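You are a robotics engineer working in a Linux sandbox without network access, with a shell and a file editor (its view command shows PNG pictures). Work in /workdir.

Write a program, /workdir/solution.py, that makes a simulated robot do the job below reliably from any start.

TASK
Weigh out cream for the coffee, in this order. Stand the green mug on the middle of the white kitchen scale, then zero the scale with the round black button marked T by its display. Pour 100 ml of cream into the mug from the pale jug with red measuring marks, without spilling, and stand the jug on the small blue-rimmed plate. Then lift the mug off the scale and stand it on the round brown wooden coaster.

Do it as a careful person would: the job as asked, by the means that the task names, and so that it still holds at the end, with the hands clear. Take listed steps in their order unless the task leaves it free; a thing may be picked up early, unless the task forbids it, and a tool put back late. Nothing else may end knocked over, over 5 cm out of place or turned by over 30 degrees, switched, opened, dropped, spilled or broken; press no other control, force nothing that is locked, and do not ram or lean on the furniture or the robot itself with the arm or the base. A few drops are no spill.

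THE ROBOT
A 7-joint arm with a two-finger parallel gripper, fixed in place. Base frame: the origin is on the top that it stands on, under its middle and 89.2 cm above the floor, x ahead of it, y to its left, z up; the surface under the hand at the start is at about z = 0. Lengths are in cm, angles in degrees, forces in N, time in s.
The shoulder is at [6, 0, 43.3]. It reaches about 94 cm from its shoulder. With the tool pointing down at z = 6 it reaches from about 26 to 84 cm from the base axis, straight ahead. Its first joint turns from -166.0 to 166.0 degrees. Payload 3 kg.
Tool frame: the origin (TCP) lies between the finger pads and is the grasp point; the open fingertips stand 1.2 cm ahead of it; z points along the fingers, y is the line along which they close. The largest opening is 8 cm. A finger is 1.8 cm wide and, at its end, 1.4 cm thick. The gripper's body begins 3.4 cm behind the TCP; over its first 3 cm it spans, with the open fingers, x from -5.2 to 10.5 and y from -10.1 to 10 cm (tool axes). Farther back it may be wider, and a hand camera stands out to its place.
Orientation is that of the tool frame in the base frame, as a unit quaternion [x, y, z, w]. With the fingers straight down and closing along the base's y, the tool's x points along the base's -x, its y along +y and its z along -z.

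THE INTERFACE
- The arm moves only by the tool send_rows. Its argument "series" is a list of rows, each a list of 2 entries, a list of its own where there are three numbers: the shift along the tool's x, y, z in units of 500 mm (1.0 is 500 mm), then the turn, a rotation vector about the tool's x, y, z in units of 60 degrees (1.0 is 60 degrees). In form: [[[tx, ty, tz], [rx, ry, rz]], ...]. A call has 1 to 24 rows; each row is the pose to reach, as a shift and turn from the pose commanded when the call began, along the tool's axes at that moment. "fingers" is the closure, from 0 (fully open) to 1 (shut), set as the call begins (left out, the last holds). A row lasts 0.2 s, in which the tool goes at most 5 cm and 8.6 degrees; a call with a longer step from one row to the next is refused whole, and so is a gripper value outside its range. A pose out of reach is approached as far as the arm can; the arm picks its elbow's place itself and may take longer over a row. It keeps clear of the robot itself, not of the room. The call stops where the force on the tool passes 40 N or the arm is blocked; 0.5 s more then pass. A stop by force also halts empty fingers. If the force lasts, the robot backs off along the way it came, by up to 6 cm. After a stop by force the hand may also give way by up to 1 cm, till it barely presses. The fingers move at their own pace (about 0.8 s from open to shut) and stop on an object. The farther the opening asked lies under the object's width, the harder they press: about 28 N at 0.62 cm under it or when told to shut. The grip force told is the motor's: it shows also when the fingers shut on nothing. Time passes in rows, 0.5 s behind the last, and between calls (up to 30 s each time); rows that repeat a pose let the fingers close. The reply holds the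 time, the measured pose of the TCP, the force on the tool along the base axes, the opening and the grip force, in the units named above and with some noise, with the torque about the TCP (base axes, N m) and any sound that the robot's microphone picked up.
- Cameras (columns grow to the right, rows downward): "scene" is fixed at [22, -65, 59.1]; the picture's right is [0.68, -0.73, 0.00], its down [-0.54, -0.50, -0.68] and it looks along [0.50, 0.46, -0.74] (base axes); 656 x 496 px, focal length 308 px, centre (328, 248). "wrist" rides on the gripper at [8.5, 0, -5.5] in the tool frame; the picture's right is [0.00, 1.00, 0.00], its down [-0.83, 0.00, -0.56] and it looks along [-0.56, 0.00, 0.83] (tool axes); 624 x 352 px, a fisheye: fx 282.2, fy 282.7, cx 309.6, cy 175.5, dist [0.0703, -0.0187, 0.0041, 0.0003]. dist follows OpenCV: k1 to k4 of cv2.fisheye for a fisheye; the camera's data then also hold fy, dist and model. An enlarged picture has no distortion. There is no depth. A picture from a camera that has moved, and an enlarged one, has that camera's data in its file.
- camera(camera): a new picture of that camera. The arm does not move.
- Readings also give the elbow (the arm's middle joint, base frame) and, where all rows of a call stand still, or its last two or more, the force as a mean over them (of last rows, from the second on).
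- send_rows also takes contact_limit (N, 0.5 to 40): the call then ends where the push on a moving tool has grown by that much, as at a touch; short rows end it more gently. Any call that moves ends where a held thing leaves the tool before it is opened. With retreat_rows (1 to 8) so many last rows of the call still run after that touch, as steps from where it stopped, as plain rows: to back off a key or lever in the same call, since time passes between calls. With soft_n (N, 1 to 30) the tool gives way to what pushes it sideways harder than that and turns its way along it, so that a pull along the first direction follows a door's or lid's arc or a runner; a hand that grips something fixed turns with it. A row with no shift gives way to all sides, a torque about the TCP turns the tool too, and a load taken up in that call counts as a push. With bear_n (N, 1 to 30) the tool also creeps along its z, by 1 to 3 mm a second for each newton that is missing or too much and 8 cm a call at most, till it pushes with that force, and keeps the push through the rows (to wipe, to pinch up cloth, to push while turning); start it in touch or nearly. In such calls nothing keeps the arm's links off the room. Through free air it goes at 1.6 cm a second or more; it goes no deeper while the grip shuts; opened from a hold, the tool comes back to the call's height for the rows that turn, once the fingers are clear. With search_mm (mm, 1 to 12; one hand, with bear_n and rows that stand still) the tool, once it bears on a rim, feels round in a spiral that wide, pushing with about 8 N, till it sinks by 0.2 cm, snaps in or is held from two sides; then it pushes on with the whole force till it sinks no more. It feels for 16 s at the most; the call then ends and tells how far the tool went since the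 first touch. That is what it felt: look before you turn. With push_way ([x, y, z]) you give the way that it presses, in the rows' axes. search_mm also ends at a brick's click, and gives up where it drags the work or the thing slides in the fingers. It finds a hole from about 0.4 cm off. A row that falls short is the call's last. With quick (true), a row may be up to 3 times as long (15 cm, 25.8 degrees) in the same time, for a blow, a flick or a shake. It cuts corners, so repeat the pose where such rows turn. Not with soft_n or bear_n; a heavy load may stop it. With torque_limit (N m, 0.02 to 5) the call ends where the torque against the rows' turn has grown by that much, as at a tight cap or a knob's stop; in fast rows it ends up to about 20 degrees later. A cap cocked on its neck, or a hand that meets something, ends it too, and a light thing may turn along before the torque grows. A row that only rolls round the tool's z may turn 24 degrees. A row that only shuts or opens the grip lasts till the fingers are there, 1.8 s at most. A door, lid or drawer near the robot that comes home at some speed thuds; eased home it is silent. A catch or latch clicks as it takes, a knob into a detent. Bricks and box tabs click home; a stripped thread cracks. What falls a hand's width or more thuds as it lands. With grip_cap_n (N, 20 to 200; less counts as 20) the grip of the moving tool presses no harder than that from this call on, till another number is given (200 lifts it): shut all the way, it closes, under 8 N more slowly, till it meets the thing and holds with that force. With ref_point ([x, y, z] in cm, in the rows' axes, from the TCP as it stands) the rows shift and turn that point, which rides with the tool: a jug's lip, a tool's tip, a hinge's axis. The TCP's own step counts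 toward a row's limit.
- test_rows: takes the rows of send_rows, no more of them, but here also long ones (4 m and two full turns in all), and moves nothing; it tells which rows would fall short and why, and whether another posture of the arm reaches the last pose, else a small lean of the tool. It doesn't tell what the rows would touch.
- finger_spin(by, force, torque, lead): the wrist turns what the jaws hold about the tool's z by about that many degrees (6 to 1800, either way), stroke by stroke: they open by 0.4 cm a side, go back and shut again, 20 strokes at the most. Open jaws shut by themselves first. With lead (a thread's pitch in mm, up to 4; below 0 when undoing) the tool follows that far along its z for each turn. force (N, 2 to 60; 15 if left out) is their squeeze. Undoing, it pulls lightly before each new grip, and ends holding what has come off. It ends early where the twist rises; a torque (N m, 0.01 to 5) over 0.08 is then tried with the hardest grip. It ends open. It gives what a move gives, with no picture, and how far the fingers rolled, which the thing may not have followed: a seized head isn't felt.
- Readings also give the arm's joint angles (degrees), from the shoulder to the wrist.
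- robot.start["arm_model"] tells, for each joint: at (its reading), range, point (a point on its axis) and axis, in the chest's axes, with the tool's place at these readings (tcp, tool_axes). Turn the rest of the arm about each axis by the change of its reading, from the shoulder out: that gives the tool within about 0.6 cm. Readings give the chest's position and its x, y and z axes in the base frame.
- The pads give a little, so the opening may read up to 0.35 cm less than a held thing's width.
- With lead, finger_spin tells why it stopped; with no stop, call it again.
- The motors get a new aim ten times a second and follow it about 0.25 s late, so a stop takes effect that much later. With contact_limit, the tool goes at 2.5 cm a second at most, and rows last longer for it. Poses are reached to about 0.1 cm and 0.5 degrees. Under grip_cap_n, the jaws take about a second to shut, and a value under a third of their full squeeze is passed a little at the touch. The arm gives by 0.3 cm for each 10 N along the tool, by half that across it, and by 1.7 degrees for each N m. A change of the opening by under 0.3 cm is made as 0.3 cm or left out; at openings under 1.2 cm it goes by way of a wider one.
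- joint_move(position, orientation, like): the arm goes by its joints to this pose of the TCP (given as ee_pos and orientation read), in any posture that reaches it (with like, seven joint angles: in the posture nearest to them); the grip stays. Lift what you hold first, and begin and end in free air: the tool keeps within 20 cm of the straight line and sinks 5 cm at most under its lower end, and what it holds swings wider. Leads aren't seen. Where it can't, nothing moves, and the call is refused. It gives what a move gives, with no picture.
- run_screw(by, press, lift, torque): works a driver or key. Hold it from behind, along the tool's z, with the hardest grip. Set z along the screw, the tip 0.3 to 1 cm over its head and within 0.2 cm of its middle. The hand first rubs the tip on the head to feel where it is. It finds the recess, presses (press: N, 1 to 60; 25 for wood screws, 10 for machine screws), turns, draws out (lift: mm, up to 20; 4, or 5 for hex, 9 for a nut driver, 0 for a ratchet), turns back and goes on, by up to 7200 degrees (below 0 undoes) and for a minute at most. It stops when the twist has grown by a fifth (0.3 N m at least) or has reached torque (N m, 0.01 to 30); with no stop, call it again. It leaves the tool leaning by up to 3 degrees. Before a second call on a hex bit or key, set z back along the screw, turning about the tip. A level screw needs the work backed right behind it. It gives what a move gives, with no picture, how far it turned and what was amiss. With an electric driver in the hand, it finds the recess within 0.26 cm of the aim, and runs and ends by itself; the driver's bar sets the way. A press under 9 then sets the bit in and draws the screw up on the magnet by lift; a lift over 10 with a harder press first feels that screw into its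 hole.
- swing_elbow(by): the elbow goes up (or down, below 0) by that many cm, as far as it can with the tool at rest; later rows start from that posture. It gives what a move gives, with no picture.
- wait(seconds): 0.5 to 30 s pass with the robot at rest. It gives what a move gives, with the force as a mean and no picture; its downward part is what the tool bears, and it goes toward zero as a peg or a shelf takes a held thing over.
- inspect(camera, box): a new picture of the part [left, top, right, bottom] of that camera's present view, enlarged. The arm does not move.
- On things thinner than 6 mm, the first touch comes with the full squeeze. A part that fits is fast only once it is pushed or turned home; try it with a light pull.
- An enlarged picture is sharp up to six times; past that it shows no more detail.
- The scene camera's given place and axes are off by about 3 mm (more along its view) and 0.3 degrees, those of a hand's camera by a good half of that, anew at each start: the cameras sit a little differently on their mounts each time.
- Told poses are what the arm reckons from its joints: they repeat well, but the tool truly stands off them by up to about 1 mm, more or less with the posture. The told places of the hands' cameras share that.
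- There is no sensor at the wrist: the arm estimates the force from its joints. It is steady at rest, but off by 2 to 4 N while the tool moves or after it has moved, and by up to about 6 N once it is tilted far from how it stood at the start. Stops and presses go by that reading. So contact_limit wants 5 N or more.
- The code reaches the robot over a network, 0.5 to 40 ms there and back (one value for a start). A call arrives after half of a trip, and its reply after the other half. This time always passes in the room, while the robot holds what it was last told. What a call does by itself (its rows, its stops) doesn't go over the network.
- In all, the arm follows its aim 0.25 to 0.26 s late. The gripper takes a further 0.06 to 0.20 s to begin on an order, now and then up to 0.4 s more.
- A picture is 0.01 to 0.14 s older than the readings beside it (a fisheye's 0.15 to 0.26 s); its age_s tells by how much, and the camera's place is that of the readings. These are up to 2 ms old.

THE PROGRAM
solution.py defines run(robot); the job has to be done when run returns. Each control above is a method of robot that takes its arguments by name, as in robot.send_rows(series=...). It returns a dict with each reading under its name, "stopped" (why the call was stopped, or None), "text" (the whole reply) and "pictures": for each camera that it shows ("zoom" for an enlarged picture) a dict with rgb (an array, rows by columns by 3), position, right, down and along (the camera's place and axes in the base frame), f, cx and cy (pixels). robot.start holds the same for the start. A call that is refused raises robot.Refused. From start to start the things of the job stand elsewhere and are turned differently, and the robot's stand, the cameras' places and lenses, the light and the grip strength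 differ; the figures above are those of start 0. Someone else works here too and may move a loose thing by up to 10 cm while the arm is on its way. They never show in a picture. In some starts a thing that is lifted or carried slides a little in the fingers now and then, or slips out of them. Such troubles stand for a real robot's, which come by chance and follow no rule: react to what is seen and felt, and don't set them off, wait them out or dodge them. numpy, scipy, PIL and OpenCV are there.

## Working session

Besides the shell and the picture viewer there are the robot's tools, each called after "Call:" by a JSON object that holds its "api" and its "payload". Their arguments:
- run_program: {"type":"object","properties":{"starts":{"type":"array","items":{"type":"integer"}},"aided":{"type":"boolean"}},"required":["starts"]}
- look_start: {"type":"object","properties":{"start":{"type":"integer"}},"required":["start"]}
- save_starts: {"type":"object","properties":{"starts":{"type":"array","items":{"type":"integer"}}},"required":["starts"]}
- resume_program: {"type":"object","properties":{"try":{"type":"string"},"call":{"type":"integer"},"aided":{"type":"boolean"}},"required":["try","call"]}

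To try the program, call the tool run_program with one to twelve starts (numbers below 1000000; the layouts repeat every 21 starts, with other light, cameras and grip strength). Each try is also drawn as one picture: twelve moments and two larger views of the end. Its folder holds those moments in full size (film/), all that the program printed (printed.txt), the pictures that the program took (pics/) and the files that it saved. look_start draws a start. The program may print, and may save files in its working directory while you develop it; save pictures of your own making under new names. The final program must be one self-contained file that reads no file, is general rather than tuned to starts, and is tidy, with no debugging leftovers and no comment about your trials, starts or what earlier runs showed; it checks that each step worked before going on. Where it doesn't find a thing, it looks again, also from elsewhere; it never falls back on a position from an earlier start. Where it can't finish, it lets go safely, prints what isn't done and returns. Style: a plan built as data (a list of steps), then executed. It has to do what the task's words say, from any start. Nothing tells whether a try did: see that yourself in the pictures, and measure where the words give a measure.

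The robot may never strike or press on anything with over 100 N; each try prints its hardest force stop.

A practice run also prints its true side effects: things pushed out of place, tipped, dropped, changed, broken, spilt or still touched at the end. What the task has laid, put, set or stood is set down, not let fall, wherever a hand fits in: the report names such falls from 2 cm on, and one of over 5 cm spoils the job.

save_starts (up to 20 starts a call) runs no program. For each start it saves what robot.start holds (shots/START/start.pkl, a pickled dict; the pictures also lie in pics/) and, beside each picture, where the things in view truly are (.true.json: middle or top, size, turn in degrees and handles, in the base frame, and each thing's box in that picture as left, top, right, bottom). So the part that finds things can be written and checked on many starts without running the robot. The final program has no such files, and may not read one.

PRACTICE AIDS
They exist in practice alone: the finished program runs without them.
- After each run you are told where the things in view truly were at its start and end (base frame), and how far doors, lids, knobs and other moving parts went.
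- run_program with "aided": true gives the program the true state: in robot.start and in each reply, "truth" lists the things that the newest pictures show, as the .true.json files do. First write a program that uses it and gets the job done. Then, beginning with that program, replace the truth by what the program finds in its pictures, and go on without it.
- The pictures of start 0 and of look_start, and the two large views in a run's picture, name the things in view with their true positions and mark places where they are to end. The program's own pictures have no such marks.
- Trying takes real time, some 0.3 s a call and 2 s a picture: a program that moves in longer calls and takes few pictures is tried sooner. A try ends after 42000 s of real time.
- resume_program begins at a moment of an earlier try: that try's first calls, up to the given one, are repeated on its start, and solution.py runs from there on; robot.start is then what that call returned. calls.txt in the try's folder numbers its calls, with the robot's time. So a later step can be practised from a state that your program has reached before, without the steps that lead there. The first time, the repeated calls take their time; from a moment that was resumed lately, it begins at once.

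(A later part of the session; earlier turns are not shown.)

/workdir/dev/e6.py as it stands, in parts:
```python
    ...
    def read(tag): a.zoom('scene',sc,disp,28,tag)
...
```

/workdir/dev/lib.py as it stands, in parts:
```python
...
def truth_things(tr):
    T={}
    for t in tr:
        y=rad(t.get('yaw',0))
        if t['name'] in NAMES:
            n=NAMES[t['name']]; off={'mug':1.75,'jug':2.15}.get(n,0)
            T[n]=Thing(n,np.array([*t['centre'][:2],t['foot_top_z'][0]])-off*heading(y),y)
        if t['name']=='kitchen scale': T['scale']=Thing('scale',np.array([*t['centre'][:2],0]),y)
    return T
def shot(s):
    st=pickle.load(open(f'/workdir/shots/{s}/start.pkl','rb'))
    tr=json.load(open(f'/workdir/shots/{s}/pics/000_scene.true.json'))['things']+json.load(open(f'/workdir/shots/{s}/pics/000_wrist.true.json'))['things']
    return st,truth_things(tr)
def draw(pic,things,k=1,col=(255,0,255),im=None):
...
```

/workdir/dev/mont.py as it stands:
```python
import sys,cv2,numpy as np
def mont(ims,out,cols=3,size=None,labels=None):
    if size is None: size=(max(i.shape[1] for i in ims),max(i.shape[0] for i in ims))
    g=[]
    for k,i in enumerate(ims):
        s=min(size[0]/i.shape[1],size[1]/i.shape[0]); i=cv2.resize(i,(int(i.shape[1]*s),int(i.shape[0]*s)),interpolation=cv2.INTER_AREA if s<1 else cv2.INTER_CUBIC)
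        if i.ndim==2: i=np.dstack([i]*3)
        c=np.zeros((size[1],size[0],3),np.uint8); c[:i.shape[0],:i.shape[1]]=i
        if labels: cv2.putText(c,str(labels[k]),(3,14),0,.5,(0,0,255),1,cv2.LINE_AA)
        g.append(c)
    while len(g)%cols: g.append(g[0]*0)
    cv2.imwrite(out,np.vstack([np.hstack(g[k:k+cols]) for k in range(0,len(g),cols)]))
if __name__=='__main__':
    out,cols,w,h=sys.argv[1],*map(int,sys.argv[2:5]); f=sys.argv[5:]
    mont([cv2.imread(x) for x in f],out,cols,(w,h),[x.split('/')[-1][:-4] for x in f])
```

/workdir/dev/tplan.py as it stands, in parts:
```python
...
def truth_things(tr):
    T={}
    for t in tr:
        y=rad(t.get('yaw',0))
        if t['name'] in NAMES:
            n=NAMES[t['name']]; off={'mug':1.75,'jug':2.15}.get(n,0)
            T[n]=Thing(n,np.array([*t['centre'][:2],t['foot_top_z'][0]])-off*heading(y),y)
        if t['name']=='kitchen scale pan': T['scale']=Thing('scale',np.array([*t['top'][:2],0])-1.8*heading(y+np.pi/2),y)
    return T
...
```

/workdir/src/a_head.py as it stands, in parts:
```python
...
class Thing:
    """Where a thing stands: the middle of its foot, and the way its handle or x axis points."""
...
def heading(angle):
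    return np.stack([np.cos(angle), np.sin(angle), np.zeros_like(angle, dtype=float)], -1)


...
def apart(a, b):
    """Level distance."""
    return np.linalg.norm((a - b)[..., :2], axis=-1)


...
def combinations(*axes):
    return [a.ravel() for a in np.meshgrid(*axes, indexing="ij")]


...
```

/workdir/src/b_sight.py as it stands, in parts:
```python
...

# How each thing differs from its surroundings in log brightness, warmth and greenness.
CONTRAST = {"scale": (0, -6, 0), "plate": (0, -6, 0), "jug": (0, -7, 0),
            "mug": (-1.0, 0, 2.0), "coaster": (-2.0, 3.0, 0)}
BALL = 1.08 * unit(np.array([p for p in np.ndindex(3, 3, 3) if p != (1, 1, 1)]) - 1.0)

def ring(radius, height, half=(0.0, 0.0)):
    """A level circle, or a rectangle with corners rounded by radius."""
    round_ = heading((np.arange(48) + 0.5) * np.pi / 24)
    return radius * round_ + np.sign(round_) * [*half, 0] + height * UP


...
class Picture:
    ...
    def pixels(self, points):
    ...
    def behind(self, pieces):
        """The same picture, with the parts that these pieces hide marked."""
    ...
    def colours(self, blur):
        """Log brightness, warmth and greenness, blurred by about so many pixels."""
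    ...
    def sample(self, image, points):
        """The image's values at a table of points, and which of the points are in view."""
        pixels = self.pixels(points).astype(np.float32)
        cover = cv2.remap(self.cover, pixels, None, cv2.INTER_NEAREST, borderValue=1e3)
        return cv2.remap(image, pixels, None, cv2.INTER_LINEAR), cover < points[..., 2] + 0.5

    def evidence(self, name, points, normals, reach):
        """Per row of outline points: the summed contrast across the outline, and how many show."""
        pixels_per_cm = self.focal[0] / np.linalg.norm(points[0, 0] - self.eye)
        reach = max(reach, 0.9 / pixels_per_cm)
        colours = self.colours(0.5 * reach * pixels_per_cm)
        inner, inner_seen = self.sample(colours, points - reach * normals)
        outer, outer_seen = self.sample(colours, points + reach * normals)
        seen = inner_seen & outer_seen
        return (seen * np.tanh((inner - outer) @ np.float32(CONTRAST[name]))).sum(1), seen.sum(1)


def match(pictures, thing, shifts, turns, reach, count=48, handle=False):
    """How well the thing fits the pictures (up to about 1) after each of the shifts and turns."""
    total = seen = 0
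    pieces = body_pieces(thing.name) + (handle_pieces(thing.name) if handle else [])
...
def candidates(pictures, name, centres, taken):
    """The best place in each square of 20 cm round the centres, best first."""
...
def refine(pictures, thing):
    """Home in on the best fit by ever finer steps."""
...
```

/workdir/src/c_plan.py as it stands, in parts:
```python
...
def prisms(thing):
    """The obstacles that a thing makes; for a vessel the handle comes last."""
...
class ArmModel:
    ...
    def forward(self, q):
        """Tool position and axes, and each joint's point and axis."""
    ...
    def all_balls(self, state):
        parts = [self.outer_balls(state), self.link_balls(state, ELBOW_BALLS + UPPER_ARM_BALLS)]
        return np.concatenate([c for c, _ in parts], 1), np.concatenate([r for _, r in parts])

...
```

```bash
cd /workdir; cat > dev/tdet.py <<'E'
exec(open('dev/lib.py').read())
def robot_pieces(model,q):
    c,r=model.all_balls(model.forward(q[None]))
    P=[a+b*BALL for a,b in zip(c[0],r)]
    for x,y,yaw,l,w,ro,b,t in STAND: P.append(np.vstack([ring(ro,z,(l,w)) for z in (b,min(t,100))])+[x,y,0])
    return P
x,y=combinations(np.arange(-20,101,20),np.arange(-100,101,20)); CEN=np.stack([x,y,0*x],1).astype(float); CEN=CEN[np.hypot(x,y)<108]
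for s in map(int,sys.argv[1:]):
    st,T=shot(s); m=ArmModel(st); t0=time.time()
    pic=Picture(st['pictures']['scene']).behind(robot_pieces(m,rad(st['joint angles'])))
    F={}; out=''
    for n in ('scale','plate','mug','jug','coaster'):
        taken=[STAND[1]]+[p for t in F.values() for p in prisms(t)[:1]]
        c=candidates([pic],n,CEN,taken); b=refine([pic],c[0]); F[n]=b
        oth=[k for k in c if apart(k.at,c[0].at)>8][0]
        e=apart(b.at,T[n].at) if n in T else -1
        out+=' %s %.2f/%.2f f%.2f e%.1f%s'%(n,c[0].score,oth.score,b.score,e,'!!' if e>2.5 else '')
    print(s,out,'%.1fs'%(time.time()-t0),flush=True)
    im=draw(pic,F.values()); im[pic.cover>0]//=2; cv2.imwrite(f'/tmp/det{s}.png',im)
E
export OPENBLAS_NUM_THREADS=1; (python3 dev/tdet.py 0 1 2 $(seq 4 19) > /tmp/a.txt 2>&1 & python3 dev/tdet.py 20 21 22 23 $(seq 25 39) > /tmp/b.txt 2>&1; wait); cat /tmp/a.txt /tmp/b.txt
```

```text
0  scale 0.68/0.46 f0.59 e0.3 plate 0.70/0.41 f0.70 e0.2 mug 0.59/0.31 f0.40 e0.1 jug 0.67/0.55 f0.55 e0.2 coaster 0.74/0.59 f0.45 e59.2!! 1.7s
1  scale 0.62/0.50 f0.57 e0.8 plate 0.73/0.44 f0.73 e0.3 mug 0.69/0.28 f0.47 e0.8 jug 0.56/0.44 f0.43 e0.7 coaster 0.74/0.55 f0.45 e49.5!! 1.7s
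2  scale 0.68/0.43 f0.60 e-1.0 plate 0.62/0.40 f0.58 e1.0 mug 0.64/0.25 f0.53 e0.8 jug 0.46/0.45 f0.29 e99.5!! coaster 0.72/0.68 f0.51 e37.3!! 1.7s
4  scale 0.72/0.51 f0.57 e-1.0 plate 0.67/0.43 f0.63 e0.4 mug 0.67/0.27 f0.36 e0.6 jug 0.66/0.50 f0.53 e0.7 coaster 0.64/0.60 f0.63 e0.5 1.7s
5  scale 0.70/0.44 f0.64 e-1.0 plate 0.74/0.37 f0.75 e0.4 mug 0.63/0.33 f0.30 e0.6 jug 0.61/0.54 f0.53 e0.5 coaster 0.68/0.61 f0.53 e30.6!! 1.7s
6  scale 0.68/0.49 f0.53 e-1.0 plate 0.66/0.55 f0.65 e1.0 mug 0.71/0.27 f0.41 e0.8 jug 0.55/0.53 f0.48 e0.6 coaster 0.57/0.52 f0.58 e48.7!! 1.7s
7  scale 0.65/0.47 f0.52 e0.6 plate 0.70/0.45 f0.63 e1.3 mug 0.66/0.28 f0.53 e0.9 jug 0.54/0.44 f0.43 e91.4!! coaster 0.75/0.65 f0.49 e39.6!! 1.7s
8  scale 0.58/0.51 f0.49 e-1.0 plate 0.72/0.48 f0.70 e0.8 mug 0.54/0.30 f0.26 e1.7 jug 0.57/0.56 f0.42 e0.9 coaster 0.60/0.56 f0.54 e94.5!! 1.7s
9  scale 0.68/0.45 f0.57 e-1.0 plate 0.47/0.44 f0.32 e80.4!! mug 0.69/0.34 f0.51 e1.2 jug 0.44/0.40 f0.27 e83.3!! coaster 0.68/0.67 f0.68 e1.8 1.7s
10  scale 0.69/0.49 f0.58 e-1.0 plate 0.71/0.39 f0.73 e0.3 mug 0.61/0.32 f0.38 e0.8 jug 0.46/0.41 f0.27 e6.3!! coaster 0.76/0.61 f0.53 e30.1!! 1.7s
11  scale 0.69/0.59 f0.64 e0.7 plate 0.70/0.54 f0.63 e0.4 mug 0.72/0.31 f0.50 e0.3 jug 0.54/0.53 f0.28 e58.6!! coaster 0.58/0.55 f0.56 e82.7!! 1.7s
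12  scale 0.63/0.52 f0.51 e0.5 plate 0.62/0.49 f0.57 e1.3 mug 0.67/0.37 f0.41 e0.7 jug 0.71/0.57 f0.62 e0.7 coaster 0.65/0.57 f0.46 e45.8!! 1.7s
13  scale 0.60/0.46 f0.50 e0.6 plate 0.67/0.35 f0.59 e0.4 mug 0.66/0.28 f0.42 e0.2 jug 0.58/0.48 f0.44 e0.5 coaster 0.54/0.52 f0.46 e111.5!! 1.7s
14  scale 0.65/0.44 f0.55 e0.3 plate 0.51/0.35 f0.46 e0.8 mug 0.67/0.28 f0.51 e0.1 jug 0.60/0.47 f0.48 e0.3 coaster 0.76/0.67 f0.57 e39.5!! 1.7s
15  scale 0.66/0.44 f0.52 e-1.0 plate 0.72/0.38 f0.67 e0.8 mug 0.65/0.29 f0.54 e0.3 jug 0.48/0.48 f0.29 e83.7!! coaster 0.76/0.68 f0.50 e34.4!! 1.7s
16  scale 0.61/0.44 f0.51 e-1.0 plate 0.73/0.41 f0.68 e0.2 mug 0.61/0.32 f0.35 e0.5 jug 0.56/0.54 f0.43 e0.5 coaster 0.55/0.51 f0.52 e0.4 1.7s
17  scale 0.69/0.44 f0.63 e0.6 plate 0.69/0.40 f0.74 e0.2 mug 0.66/0.36 f0.49 e0.6 jug 0.54/0.48 f0.19 e60.7!! coaster 0.78/0.58 f0.61 e40.8!! 1.7s
18  scale 0.64/0.50 f0.51 e0.7 plate 0.67/0.48 f0.62 e0.2 mug 0.69/0.40 f0.37 e0.5 jug 0.66/0.58 f0.51 e122.8!! coaster 0.61/0.57 f0.50 e82.4!! 1.7s
19  scale 0.68/0.43 f0.54 e0.2 plate 0.70/0.46 f0.66 e0.8 mug 0.64/0.24 f0.43 e0.4 jug 0.55/0.44 f0.25 e74.2!! coaster 0.67/0.60 f0.45 e39.0!! 1.7s
20  scale 0.69/0.51 f0.57 e-1.0 plate 0.70/0.53 f0.69 e0.2 mug 0.61/0.38 f0.33 e0.2 jug 0.51/0.46 f0.31 e15.5!! coaster 0.59/0.58 f0.51 e86.6!! 1.7s
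21  scale 0.65/0.47 f0.57 e0.2 plate 0.67/0.41 f0.67 e0.1 mug 0.56/0.26 f0.42 e0.4 jug 0.67/0.61 f0.54 e0.0 coaster 0.76/0.53 f0.40 e56.5!! 1.7s
22  scale 0.67/0.44 f0.62 e0.8 plate 0.74/0.38 f0.70 e0.2 mug 0.67/0.31 f0.51 e1.0 jug 0.64/0.50 f0.53 e0.7 coaster 0.78/0.61 f0.60 e51.2!! 1.7s
23  scale 0.70/0.52 f0.59 e-1.0 plate 0.64/0.45 f0.57 e0.6 mug 0.64/0.29 f0.26 e1.7 jug 0.65/0.50 f0.61 e0.7 coaster 0.61/0.60 f0.60 e97.7!! 1.7s
25  scale 0.71/0.49 f0.57 e0.3 plate 0.67/0.44 f0.66 e0.2 mug 0.68/0.26 f0.37 e0.3 jug 0.66/0.53 f0.52 e0.1 coaster 0.64/0.53 f0.60 e0.5 1.8s
26  scale 0.73/0.41 f0.65 e-1.0 plate 0.76/0.41 f0.68 e0.5 mug 0.65/0.34 f0.34 e0.7 jug 0.65/0.48 f0.53 e0.5 coaster 0.61/0.55 f0.57 e0.8 1.8s
27  scale 0.72/0.48 f0.60 e0.2 plate 0.66/0.39 f0.70 e0.0 mug 0.67/0.26 f0.44 e0.3 jug 0.60/0.55 f0.62 e0.0 coaster 0.55/0.48 f0.58 e0.3 1.7s
28  scale 0.67/0.47 f0.53 e-1.0 plate 0.70/0.42 f0.65 e0.5 mug 0.66/0.25 f0.47 e0.3 jug 0.47/0.45 f0.19 e66.6!! coaster 0.77/0.63 f0.54 e41.2!! 1.8s
29  scale 0.63/0.56 f0.56 e0.1 plate 0.73/0.57 f0.80 e0.2 mug 0.56/0.28 f0.25 e2.4 jug 0.54/0.54 f0.48 e111.3!! coaster 0.57/0.54 f0.56 e0.1 1.7s
30  scale 0.69/0.55 f0.53 e-1.0 plate 0.46/0.46 f0.26 e109.5!! mug 0.68/0.31 f0.43 e0.4 jug 0.47/0.40 f0.37 e69.3!! coaster 0.70/0.69 f0.69 e0.6 1.7s
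31  scale 0.66/0.51 f0.56 e1.1 plate 0.64/0.37 f0.59 e0.6 mug 0.69/0.27 f0.45 e0.6 jug 0.53/0.47 f0.41 e98.7!! coaster 0.65/0.65 f0.44 e12.8!! 1.7s
32  scale 0.65/0.51 f0.54 e-1.0 plate 0.60/0.49 f0.54 e0.5 mug 0.73/0.33 f0.54 e0.2 jug 0.56/0.54 f0.40 e77.6!! coaster 0.55/0.50 f0.41 e25.0!! 1.7s
33  scale 0.66/0.46 f0.57 e1.0 plate 0.66/0.46 f0.62 e0.2 mug 0.69/0.24 f0.53 e0.3 jug 0.49/0.48 f0.29 e95.1!! coaster 0.73/0.56 f0.55 e46.5!! 1.7s
34  scale 0.59/0.52 f0.45 e0.4 plate 0.68/0.44 f0.63 e0.3 mug 0.65/0.42 f0.37 e0.2 jug 0.65/0.48 f0.51 e0.2 coaster 0.63/0.60 f0.49 e99.5!! 1.7s
35  scale 0.68/0.53 f0.54 e-1.0 plate 0.71/0.45 f0.63 e0.4 mug 0.58/0.31 f0.26 e0.1 jug 0.62/0.56 f0.49 e0.4 coaster 0.57/0.56 f0.51 e113.6!! 1.7s
36  scale 0.64/0.54 f0.48 e0.4 plate 0.72/0.48 f0.66 e0.7 mug 0.68/0.23 f0.52 e0.7 jug 0.47/0.43 f0.26 e80.3!! coaster 0.72/0.66 f0.47 e38.7!! 1.7s
37  scale 0.66/0.50 f0.56 e0.3 plate 0.71/0.38 f0.68 e0.6 mug 0.61/0.33 f0.31 e0.1 jug 0.55/0.50 f0.56 e0.1 coaster 0.61/0.53 f0.68 e0.2 1.7s
38  scale 0.72/0.45 f0.65 e-1.0 plate 0.72/0.47 f0.77 e0.1 mug 0.66/0.26 f0.44 e0.4 jug 0.46/0.46 f0.29 e101.0!! coaster 0.74/0.54 f0.45 e38.2!! 1.7s
39  scale 0.69/0.67 f0.65 e-1.0 plate 0.69/0.57 f0.68 e0.6 mug 0.69/0.36 f0.38 e0.1 jug 0.66/0.56 f0.57 e108.0!! coaster 0.61/0.46 f0.61 e0.3 1.8s
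```

```bash
cd /workdir; python3 - <<'E'
s=open('dev/lib.py').read()
s=s.replace("if t['name']=='kitchen scale': T['scale']=Thing('scale',np.array([*t['centre'][:2],0]),y)","if t['name']=='kitchen scale pan': T['scale']=Thing('scale',np.array([*t['top'][:2],0])-1.8*heading(y+np.pi/2),y)")
open('dev/lib.py','w').write(s)
E
cat > /tmp/t.py <<'E'
exec(open('dev/lib.py').read())
rows={}
for s in [k for k in range(40) if k not in (3,24)]:
    st,T=shot(s)
    for cam in ('scene','wrist'):
        pic=Picture(st['pictures'][cam]); C=pic.colours(.5)
        def med(P,k):
            v,seen=pic.sample(C,P[None])
            if seen.mean()>.9: rows.setdefault((cam,k),[]).append(np.median(v[seen],0))
        for n,t in T.items():
            z={'scale':1.8,'plate':1.5,'coaster':.8,'mug':5,'jug':6}[n]
            med(t.at+np.vstack([ring(r,z) for r in (1,2,3)]),n)
            med(t.at+ring(FOOTPRINT[n]+(7 if n=='scale' else 3),0),'table')
for k,v in sorted(rows.items()):
    v=np.array(v); print(k,len(v),' | '.join(str(np.percentile(v[:,i],[0,10,50,90,100]).round(2)) for i in range(3)))
ims=[]
for s in [0,1,2,4,5,6,7,8,9,10,11,12,13,14,15,16,17,18,19,20,23,30,32,36]:
    st,T=shot(s); pic=Picture(st['pictures']['scene']); u=pic.pixels(T['coaster'].at).astype(int); im=np.pad(pic.rgb,((40,40),(40,40),(0,0)))
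    ims.append(im[u[1]+5:u[1]+75,u[0]+5:u[0]+75,::-1])
mont(ims,'dev/m.png',8,(140,140))
E
python3 /tmp/t.py
```

```text
('scene', 'coaster') 38 [4.81 4.9  5.05 5.16 5.28] | [0.33 0.39 0.47 0.52 0.58] | [0.13 0.13 0.16 0.19 0.22]
('scene', 'jug') 38 [5.06 5.16 5.28 5.4  5.42] | [-0.02 -0.01  0.05  0.1   0.15] | [-0.03  0.02  0.04  0.06  0.09]
('scene', 'mug') 38 [3.08 3.31 4.37 4.66 4.69] | [-0.09 -0.03  0.21  0.28  0.32] | [0.25 0.29 0.34 0.61 0.66]
('scene', 'plate') 38 [5.28 5.33 5.38 5.46 5.52] | [-0.03  0.    0.03  0.08  0.12] | [-0.03  0.01  0.03  0.05  0.06]
('scene', 'scale') 38 [5.22 5.28 5.36 5.43 5.49] | [-0.08 -0.06 -0.02  0.03  0.07] | [-0.05 -0.    0.01  0.03  0.05]
('scene', 'table') 190 [4.75 4.96 5.12 5.24 5.4 ] | [0.09 0.15 0.22 0.29 0.37] | [-0.02  0.01  0.03  0.05  0.07]
('wrist', 'coaster') 16 [4.88 4.92 5.08 5.16 5.22] | [0.27 0.36 0.45 0.46 0.5 ] | [0.12 0.13 0.17 0.23 0.23]
('wrist', 'jug') 36 [5.12 5.18 5.34 5.46 5.55] | [-0.16 -0.03  0.02  0.08  0.25] | [-0.    0.01  0.03  0.06  0.11]
('wrist', 'mug') 21 [3.05 3.11 4.52 4.79 4.83] | [-0.25 -0.06  0.18  0.3   0.34] | [0.24 0.28 0.35 0.55 0.64]
('wrist', 'plate') 36 [3.92 5.28 5.39 5.49 5.58] | [-0.17 -0.04  0.02  0.08  0.27] | [-0.02  0.01  0.03  0.06  0.1 ]
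('wrist', 'scale') 37 [5.21 5.25 5.34 5.46 5.55] | [-0.22 -0.1  -0.02  0.03  0.22] | [-0.03  0.    0.02  0.04  0.08]
('wrist', 'table') 123 [4.41 4.99 5.14 5.28 5.42] | [-0.13  0.12  0.2   0.27  0.52] | [-0.02  0.01  0.03  0.08  0.11]
```

View /workdir/dev/m.png

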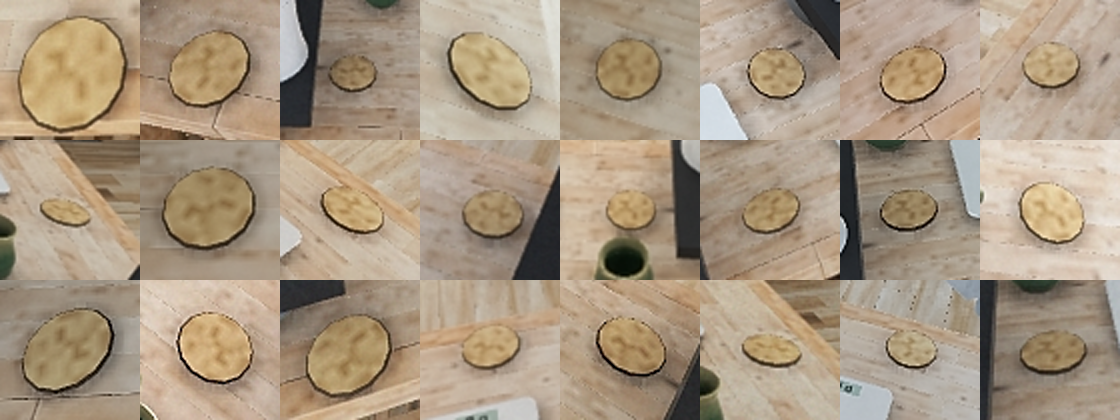

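```bash
cd /workdir; python3 - <<'E'
s=open('src/b_sight.py').read()
s=s.replace('''# How each thing differs from its surroundings in log brightness, warmth and greenness.
CONTRAST = {"scale": (0, -6, 0), "plate": (0, -6, 0), "jug": (0, -7, 0),
            "mug": (-1.0, 0, 2.0), "coaster": (-2.0, 3.0, 0)}
''','''# Colours are (log brightness, warmth, greenness): the range in which each thing's colour lies,
# and how it differs from what is round it.
WHITE = ((5.0, -0.4, -0.08), (5.7, 0.3, 0.13))
COLOUR = {"scale": WHITE, "plate": WHITE, "jug": ((4.8, -0.4, -0.05), (5.7, 0.3, 0.14)),
          "mug": ((2.0, -0.5, 0.17), (5.0, 0.7, 1.5)), "coaster": ((4.5, 0.15, 0.1), (5.5, 0.8, 0.33))}
CONTRAST = {"scale": (0, -8, 0), "plate": (0, -8, 0), "jug": (0, -9, 0),
            "mug": (-1.0, 0, 3.0), "coaster": (-2.0, 2.0, 8.0)}
''')
s=s.replace('''        seen = inner_seen & outer_seen
        return (seen * np.tanh((inner - outer) @ np.float32(CONTRAST[name]))).sum(1), seen.sum(1)
''','''        seen = inner_seen & outer_seen
        contrast = (seen * np.tanh((inner - outer) @ np.float32(CONTRAST[name]))).sum(1)
        middle, middle_seen = self.sample(colours, 0.55 * points + 0.45 * points.mean(1, keepdims=True))
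        low, high = COLOUR[name]
        wrong = middle_seen & ((middle < low) | (middle > high)).any(2)
        return contrast - wrong.sum(1), seen.sum(1)
''')
open('src/b_sight.py','w').write(s)
E
cat > /tmp/run2.sh <<'E'
export OPENBLAS_NUM_THREADS=1; (python3 $1 0 1 2 $(seq 4 19) > /tmp/a.txt 2>&1 & python3 $1 20 21 22 23 $(seq 25 39) > /tmp/b.txt 2>&1; wait); cat /tmp/a.txt /tmp/b.txt
E
sh /tmp/run2.sh dev/tdet.py
```

```text
0  scale 0.74/0.52 f0.68 e0.3 plate 0.76/0.45 f0.76 e0.2 mug 0.53/0.28 f0.34 e0.1 jug 0.73/0.53 f0.59 e0.4 coaster 0.63/0.40 f0.69 e0.2 2.7s
1  scale 0.70/0.52 f0.66 e0.7 plate 0.79/0.41 f0.78 e0.3 mug 0.75/0.27 f0.53 e0.8 jug 0.64/0.48 f0.40 e1.1 coaster 0.75/0.46 f0.72 e0.5 2.7s
2  scale 0.74/0.40 f0.69 e0.3 plate 0.70/0.39 f0.66 e0.9 mug 0.71/0.20 f0.60 e0.8 jug 0.52/0.48 f0.34 e99.5!! coaster 0.73/0.27 f0.69 e0.5 2.7s
4  scale 0.77/0.42 f0.66 e0.5 plate 0.73/0.39 f0.71 e0.4 mug 0.73/0.27 f0.43 e0.6 jug 0.72/0.54 f0.41 e0.1 coaster 0.77/0.44 f0.74 e0.5 2.7s
5  scale 0.76/0.46 f0.72 e0.6 plate 0.79/0.38 f0.80 e0.4 mug 0.70/0.33 f0.38 e0.6 jug 0.61/0.51 f0.48 e0.8 coaster 0.77/0.51 f0.69 e0.5 2.6s
6  scale 0.75/0.51 f0.63 e0.8 plate 0.74/0.62 f0.73 e0.9 mug 0.76/0.27 f0.45 e0.8 jug 0.62/0.56 f0.56 e0.6 coaster 0.75/0.51 f0.69 e0.8 2.7s
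7  scale 0.73/0.47 f0.62 e0.6 plate 0.77/0.39 f0.71 e1.3 mug 0.73/0.28 f0.58 e0.9 jug 0.60/0.41 f0.46 e91.3!! coaster 0.77/0.34 f0.76 e0.7 2.7s
8  scale 0.67/0.49 f0.59 e1.0 plate 0.77/0.53 f0.77 e0.8 mug 0.61/0.30 f0.29 e1.6 jug 0.65/0.47 f0.51 e0.9 coaster 0.72/0.39 f0.62 e1.1 2.7s
9  scale 0.75/0.43 f0.66 e1.4 plate 0.40/0.38 f0.35 e77.5!! mug 0.75/0.33 f0.57 e1.2 jug 0.44/0.40 f0.24 e34.0!! coaster 0.79/0.49 f0.77 e1.9 2.7s
10  scale 0.75/0.41 f0.67 e0.7 plate 0.77/0.36 f0.78 e0.3 mug 0.68/0.14 f0.44 e0.8 jug 0.42/0.39 f0.30 e142.7!! coaster 0.77/0.34 f0.69 e0.5 2.7s
11  scale 0.75/0.47 f0.72 e0.6 plate 0.76/0.43 f0.71 e0.4 mug 0.76/0.30 f0.57 e0.3 jug 0.48/0.46 f0.51 e127.5!! coaster 0.71/0.46 f0.68 e0.5 2.7s
12  scale 0.71/0.49 f0.61 e0.5 plate 0.71/0.41 f0.66 e1.2 mug 0.73/0.35 f0.45 e0.7 jug 0.64/0.52 f0.48 e0.6 coaster 0.74/0.63 f0.70 e0.7 2.7s
13  scale 0.69/0.45 f0.59 e0.5 plate 0.75/0.37 f0.68 e0.4 mug 0.73/0.23 f0.49 e0.3 jug 0.62/0.50 f0.44 e0.6 coaster 0.67/0.45 f0.67 e0.3 2.6s
14  scale 0.72/0.42 f0.65 e0.3 plate 0.58/0.38 f0.53 e0.9 mug 0.73/0.23 f0.58 e0.1 jug 0.67/0.52 f0.56 e0.3 coaster 0.75/0.42 f0.72 e0.2 2.7s
15  scale 0.73/0.44 f0.62 e0.5 plate 0.78/0.42 f0.74 e0.8 mug 0.71/0.22 f0.60 e0.3 jug 0.54/0.48 f0.34 e83.7!! coaster 0.76/0.34 f0.74 e0.4 2.6s
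16  scale 0.69/0.50 f0.61 e0.2 plate 0.79/0.49 f0.75 e0.2 mug 0.68/0.26 f0.37 e0.5 jug 0.65/0.50 f0.51 e0.5 coaster 0.77/0.38 f0.70 e0.4 2.6s
17  scale 0.73/0.48 f0.71 e0.7 plate 0.76/0.43 f0.78 e0.2 mug 0.72/0.36 f0.57 e0.6 jug 0.60/0.53 f0.25 e61.4!! coaster 0.77/0.45 f0.72 e0.3 2.7s
18  scale 0.71/0.48 f0.61 e0.6 plate 0.74/0.46 f0.70 e0.2 mug 0.74/0.39 f0.30 e0.3 jug 0.54/0.48 f0.52 e0.5 coaster 0.74/0.48 f0.68 e0.5 2.7s
19  scale 0.75/0.40 f0.63 e0.1 plate 0.76/0.34 f0.73 e0.8 mug 0.72/0.24 f0.52 e0.4 jug 0.48/0.47 f0.28 e84.7!! coaster 0.72/0.39 f0.66 e0.5 2.7s
20  scale 0.76/0.53 f0.66 e0.5 plate 0.77/0.57 f0.76 e0.2 mug 0.68/0.31 f0.39 e0.2 jug 0.54/0.50 f0.36 e15.5!! coaster 0.69/0.48 f0.60 e0.8 2.8s
21  scale 0.72/0.42 f0.66 e0.1 plate 0.75/0.48 f0.74 e0.1 mug 0.58/0.26 f0.38 e0.4 jug 0.73/0.44 f0.62 e0.1 coaster 0.65/0.46 f0.68 e0.3 2.7s
22  scale 0.74/0.43 f0.71 e0.8 plate 0.79/0.41 f0.77 e0.2 mug 0.73/0.25 f0.58 e1.0 jug 0.64/0.46 f0.40 e1.0 coaster 0.74/0.38 f0.64 e0.3 2.7s
23  scale 0.76/0.57 f0.68 e0.9 plate 0.72/0.43 f0.66 e0.7 mug 0.69/0.26 f0.41 e0.5 jug 0.62/0.50 f0.57 e0.8 coaster 0.74/0.42 f0.66 e0.7 2.7s
25  scale 0.77/0.51 f0.66 e0.3 plate 0.74/0.42 f0.74 e0.2 mug 0.73/0.26 f0.39 e0.3 jug 0.69/0.52 f0.40 e0.1 coaster 0.77/0.43 f0.73 e0.5 2.7s
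26  scale 0.78/0.43 f0.73 e0.6 plate 0.80/0.45 f0.75 e0.5 mug 0.71/0.31 f0.42 e0.8 jug 0.66/0.50 f0.61 e0.5 coaster 0.77/0.44 f0.70 e0.8 2.7s
27  scale 0.78/0.55 f0.69 e0.2 plate 0.74/0.46 f0.77 e0.1 mug 0.72/0.25 f0.48 e0.3 jug 0.66/0.60 f0.69 e0.0 coaster 0.71/0.39 f0.66 e0.3 2.6s
28  scale 0.72/0.39 f0.62 e0.3 plate 0.76/0.33 f0.73 e0.6 mug 0.73/0.18 f0.55 e0.3 jug 0.48/0.45 f0.50 e0.3 coaster 0.78/0.45 f0.76 e0.1 2.7s
29  scale 0.71/0.54 f0.66 e0.0 plate 0.79/0.46 f0.82 e0.2 mug 0.63/0.25 f0.24 e0.6 jug 0.59/0.45 f0.66 e0.1 coaster 0.70/0.53 f0.67 e0.1 2.7s
30  scale 0.76/0.59 f0.63 e0.3 plate 0.49/0.42 f0.30 e109.3!! mug 0.73/0.25 f0.50 e0.4 jug 0.50/0.44 f0.42 e69.3!! coaster 0.79/0.41 f0.78 e0.7 2.7s
31  scale 0.74/0.54 f0.66 e1.2 plate 0.73/0.41 f0.68 e0.6 mug 0.75/0.26 f0.53 e0.5 jug 0.55/0.50 f0.45 e99.1!! coaster 0.77/0.47 f0.76 e0.6 2.7s
32  scale 0.72/0.52 f0.64 e0.2 plate 0.67/0.51 f0.62 e0.5 mug 0.77/0.28 f0.60 e0.2 jug 0.61/0.52 f0.43 e77.5!! coaster 0.68/0.50 f0.63 e0.3 2.7s
33  scale 0.74/0.51 f0.66 e1.0 plate 0.73/0.48 f0.70 e0.3 mug 0.74/0.22 f0.60 e0.3 jug 0.48/0.40 f0.28 e83.3!! coaster 0.76/0.45 f0.71 e0.3 2.7s
34  scale 0.68/0.53 f0.55 e0.4 plate 0.75/0.41 f0.71 e0.3 mug 0.72/0.38 f0.45 e0.2 jug 0.69/0.47 f0.53 e0.3 coaster 0.77/0.51 f0.74 e0.3 2.8s
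35  scale 0.75/0.59 f0.64 e0.4 plate 0.76/0.49 f0.71 e0.4 mug 0.65/0.30 f0.31 e0.1 jug 0.69/0.51 f0.57 e0.4 coaster 0.71/0.51 f0.65 e0.2 2.7s
36  scale 0.72/0.52 f0.58 e0.4 plate 0.78/0.44 f0.73 e0.7 mug 0.74/0.23 f0.59 e0.7 jug 0.49/0.39 f0.31 e80.2!! coaster 0.78/0.39 f0.74 e0.6 2.7s
37  scale 0.73/0.45 f0.64 e0.2 plate 0.76/0.40 f0.75 e0.6 mug 0.67/0.30 f0.38 e0.1 jug 0.53/0.50 f0.51 e67.2!! coaster 0.77/0.43 f0.76 e0.2 2.7s
38  scale 0.77/0.52 f0.73 e0.4 plate 0.78/0.53 f0.81 e0.1 mug 0.73/0.23 f0.51 e0.4 jug 0.52/0.47 f0.25 e51.0!! coaster 0.76/0.33 f0.70 e0.2 2.7s
39  scale 0.73/0.44 f0.62 e0.6 plate 0.76/0.40 f0.75 e0.6 mug 0.74/0.33 f0.44 e0.2 jug 0.64/0.62 f0.55 e0.9 coaster 0.74/0.41 f0.67 e0.3 2.8s
```

```bash
cd /workdir; python3 - <<'E'
import pickle,glob,cv2,sys
sys.path.insert(0,'dev'); from mont import mont
ims=[]
for r in ('007','009'):
    L=pickle.load(open(f'runs/{r}_start0/log.pkl','rb'))
    print([t for t,z,_ in L if z['rgb'].shape[0]==352])
    ims+=[z['rgb'][...,::-1] for t,z,_ in L if z['rgb'].shape[0]==352][:3]
ims=ims[-3:]+[pickle.load(open('shots/0/start.pkl','rb'))['pictures']['wrist']['rgb'][...,::-1]]
mont(ims,'dev/m.png',2)
E
cat runs/009_start0/calls.txt | sed -n 14,24p | cut -c1-400
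```

```text
14 22.1 s wait
15 22.1 s inspect
16 24.1 s send_rows
17 24.1 s inspect
18 25.2 s send_rows
19 25.2 s inspect
20 26.4 s wait
21 28.3 s send_rows
22 29.0 s send_rows
23 31.5 s joint_move
24 33.0 s send_rowsTraceback (most recent call last):
  File "<stdin>", line 5, in <module>
FileNotFoundError: [Errno 2] No such file or directory: 'runs/007_start0/log.pkl'
```

View /workdir/dev/m.png

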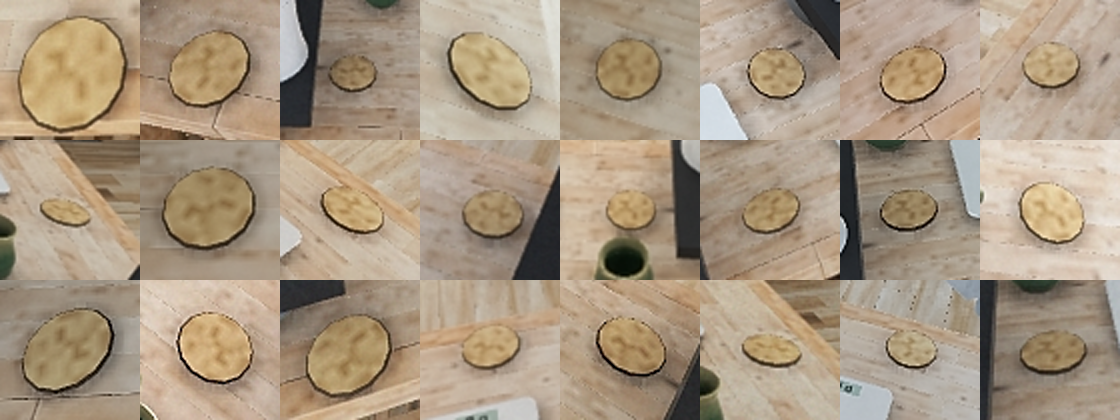

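```bash
cd /workdir; p=runs/009_start0/pics; python3 dev/mont.py dev/m.png 2 624 352 $p/000_wrist.png $p/012_wrist.png $p/041_wrist.png $p/107_wrist.png
```

```text
(no output)
```

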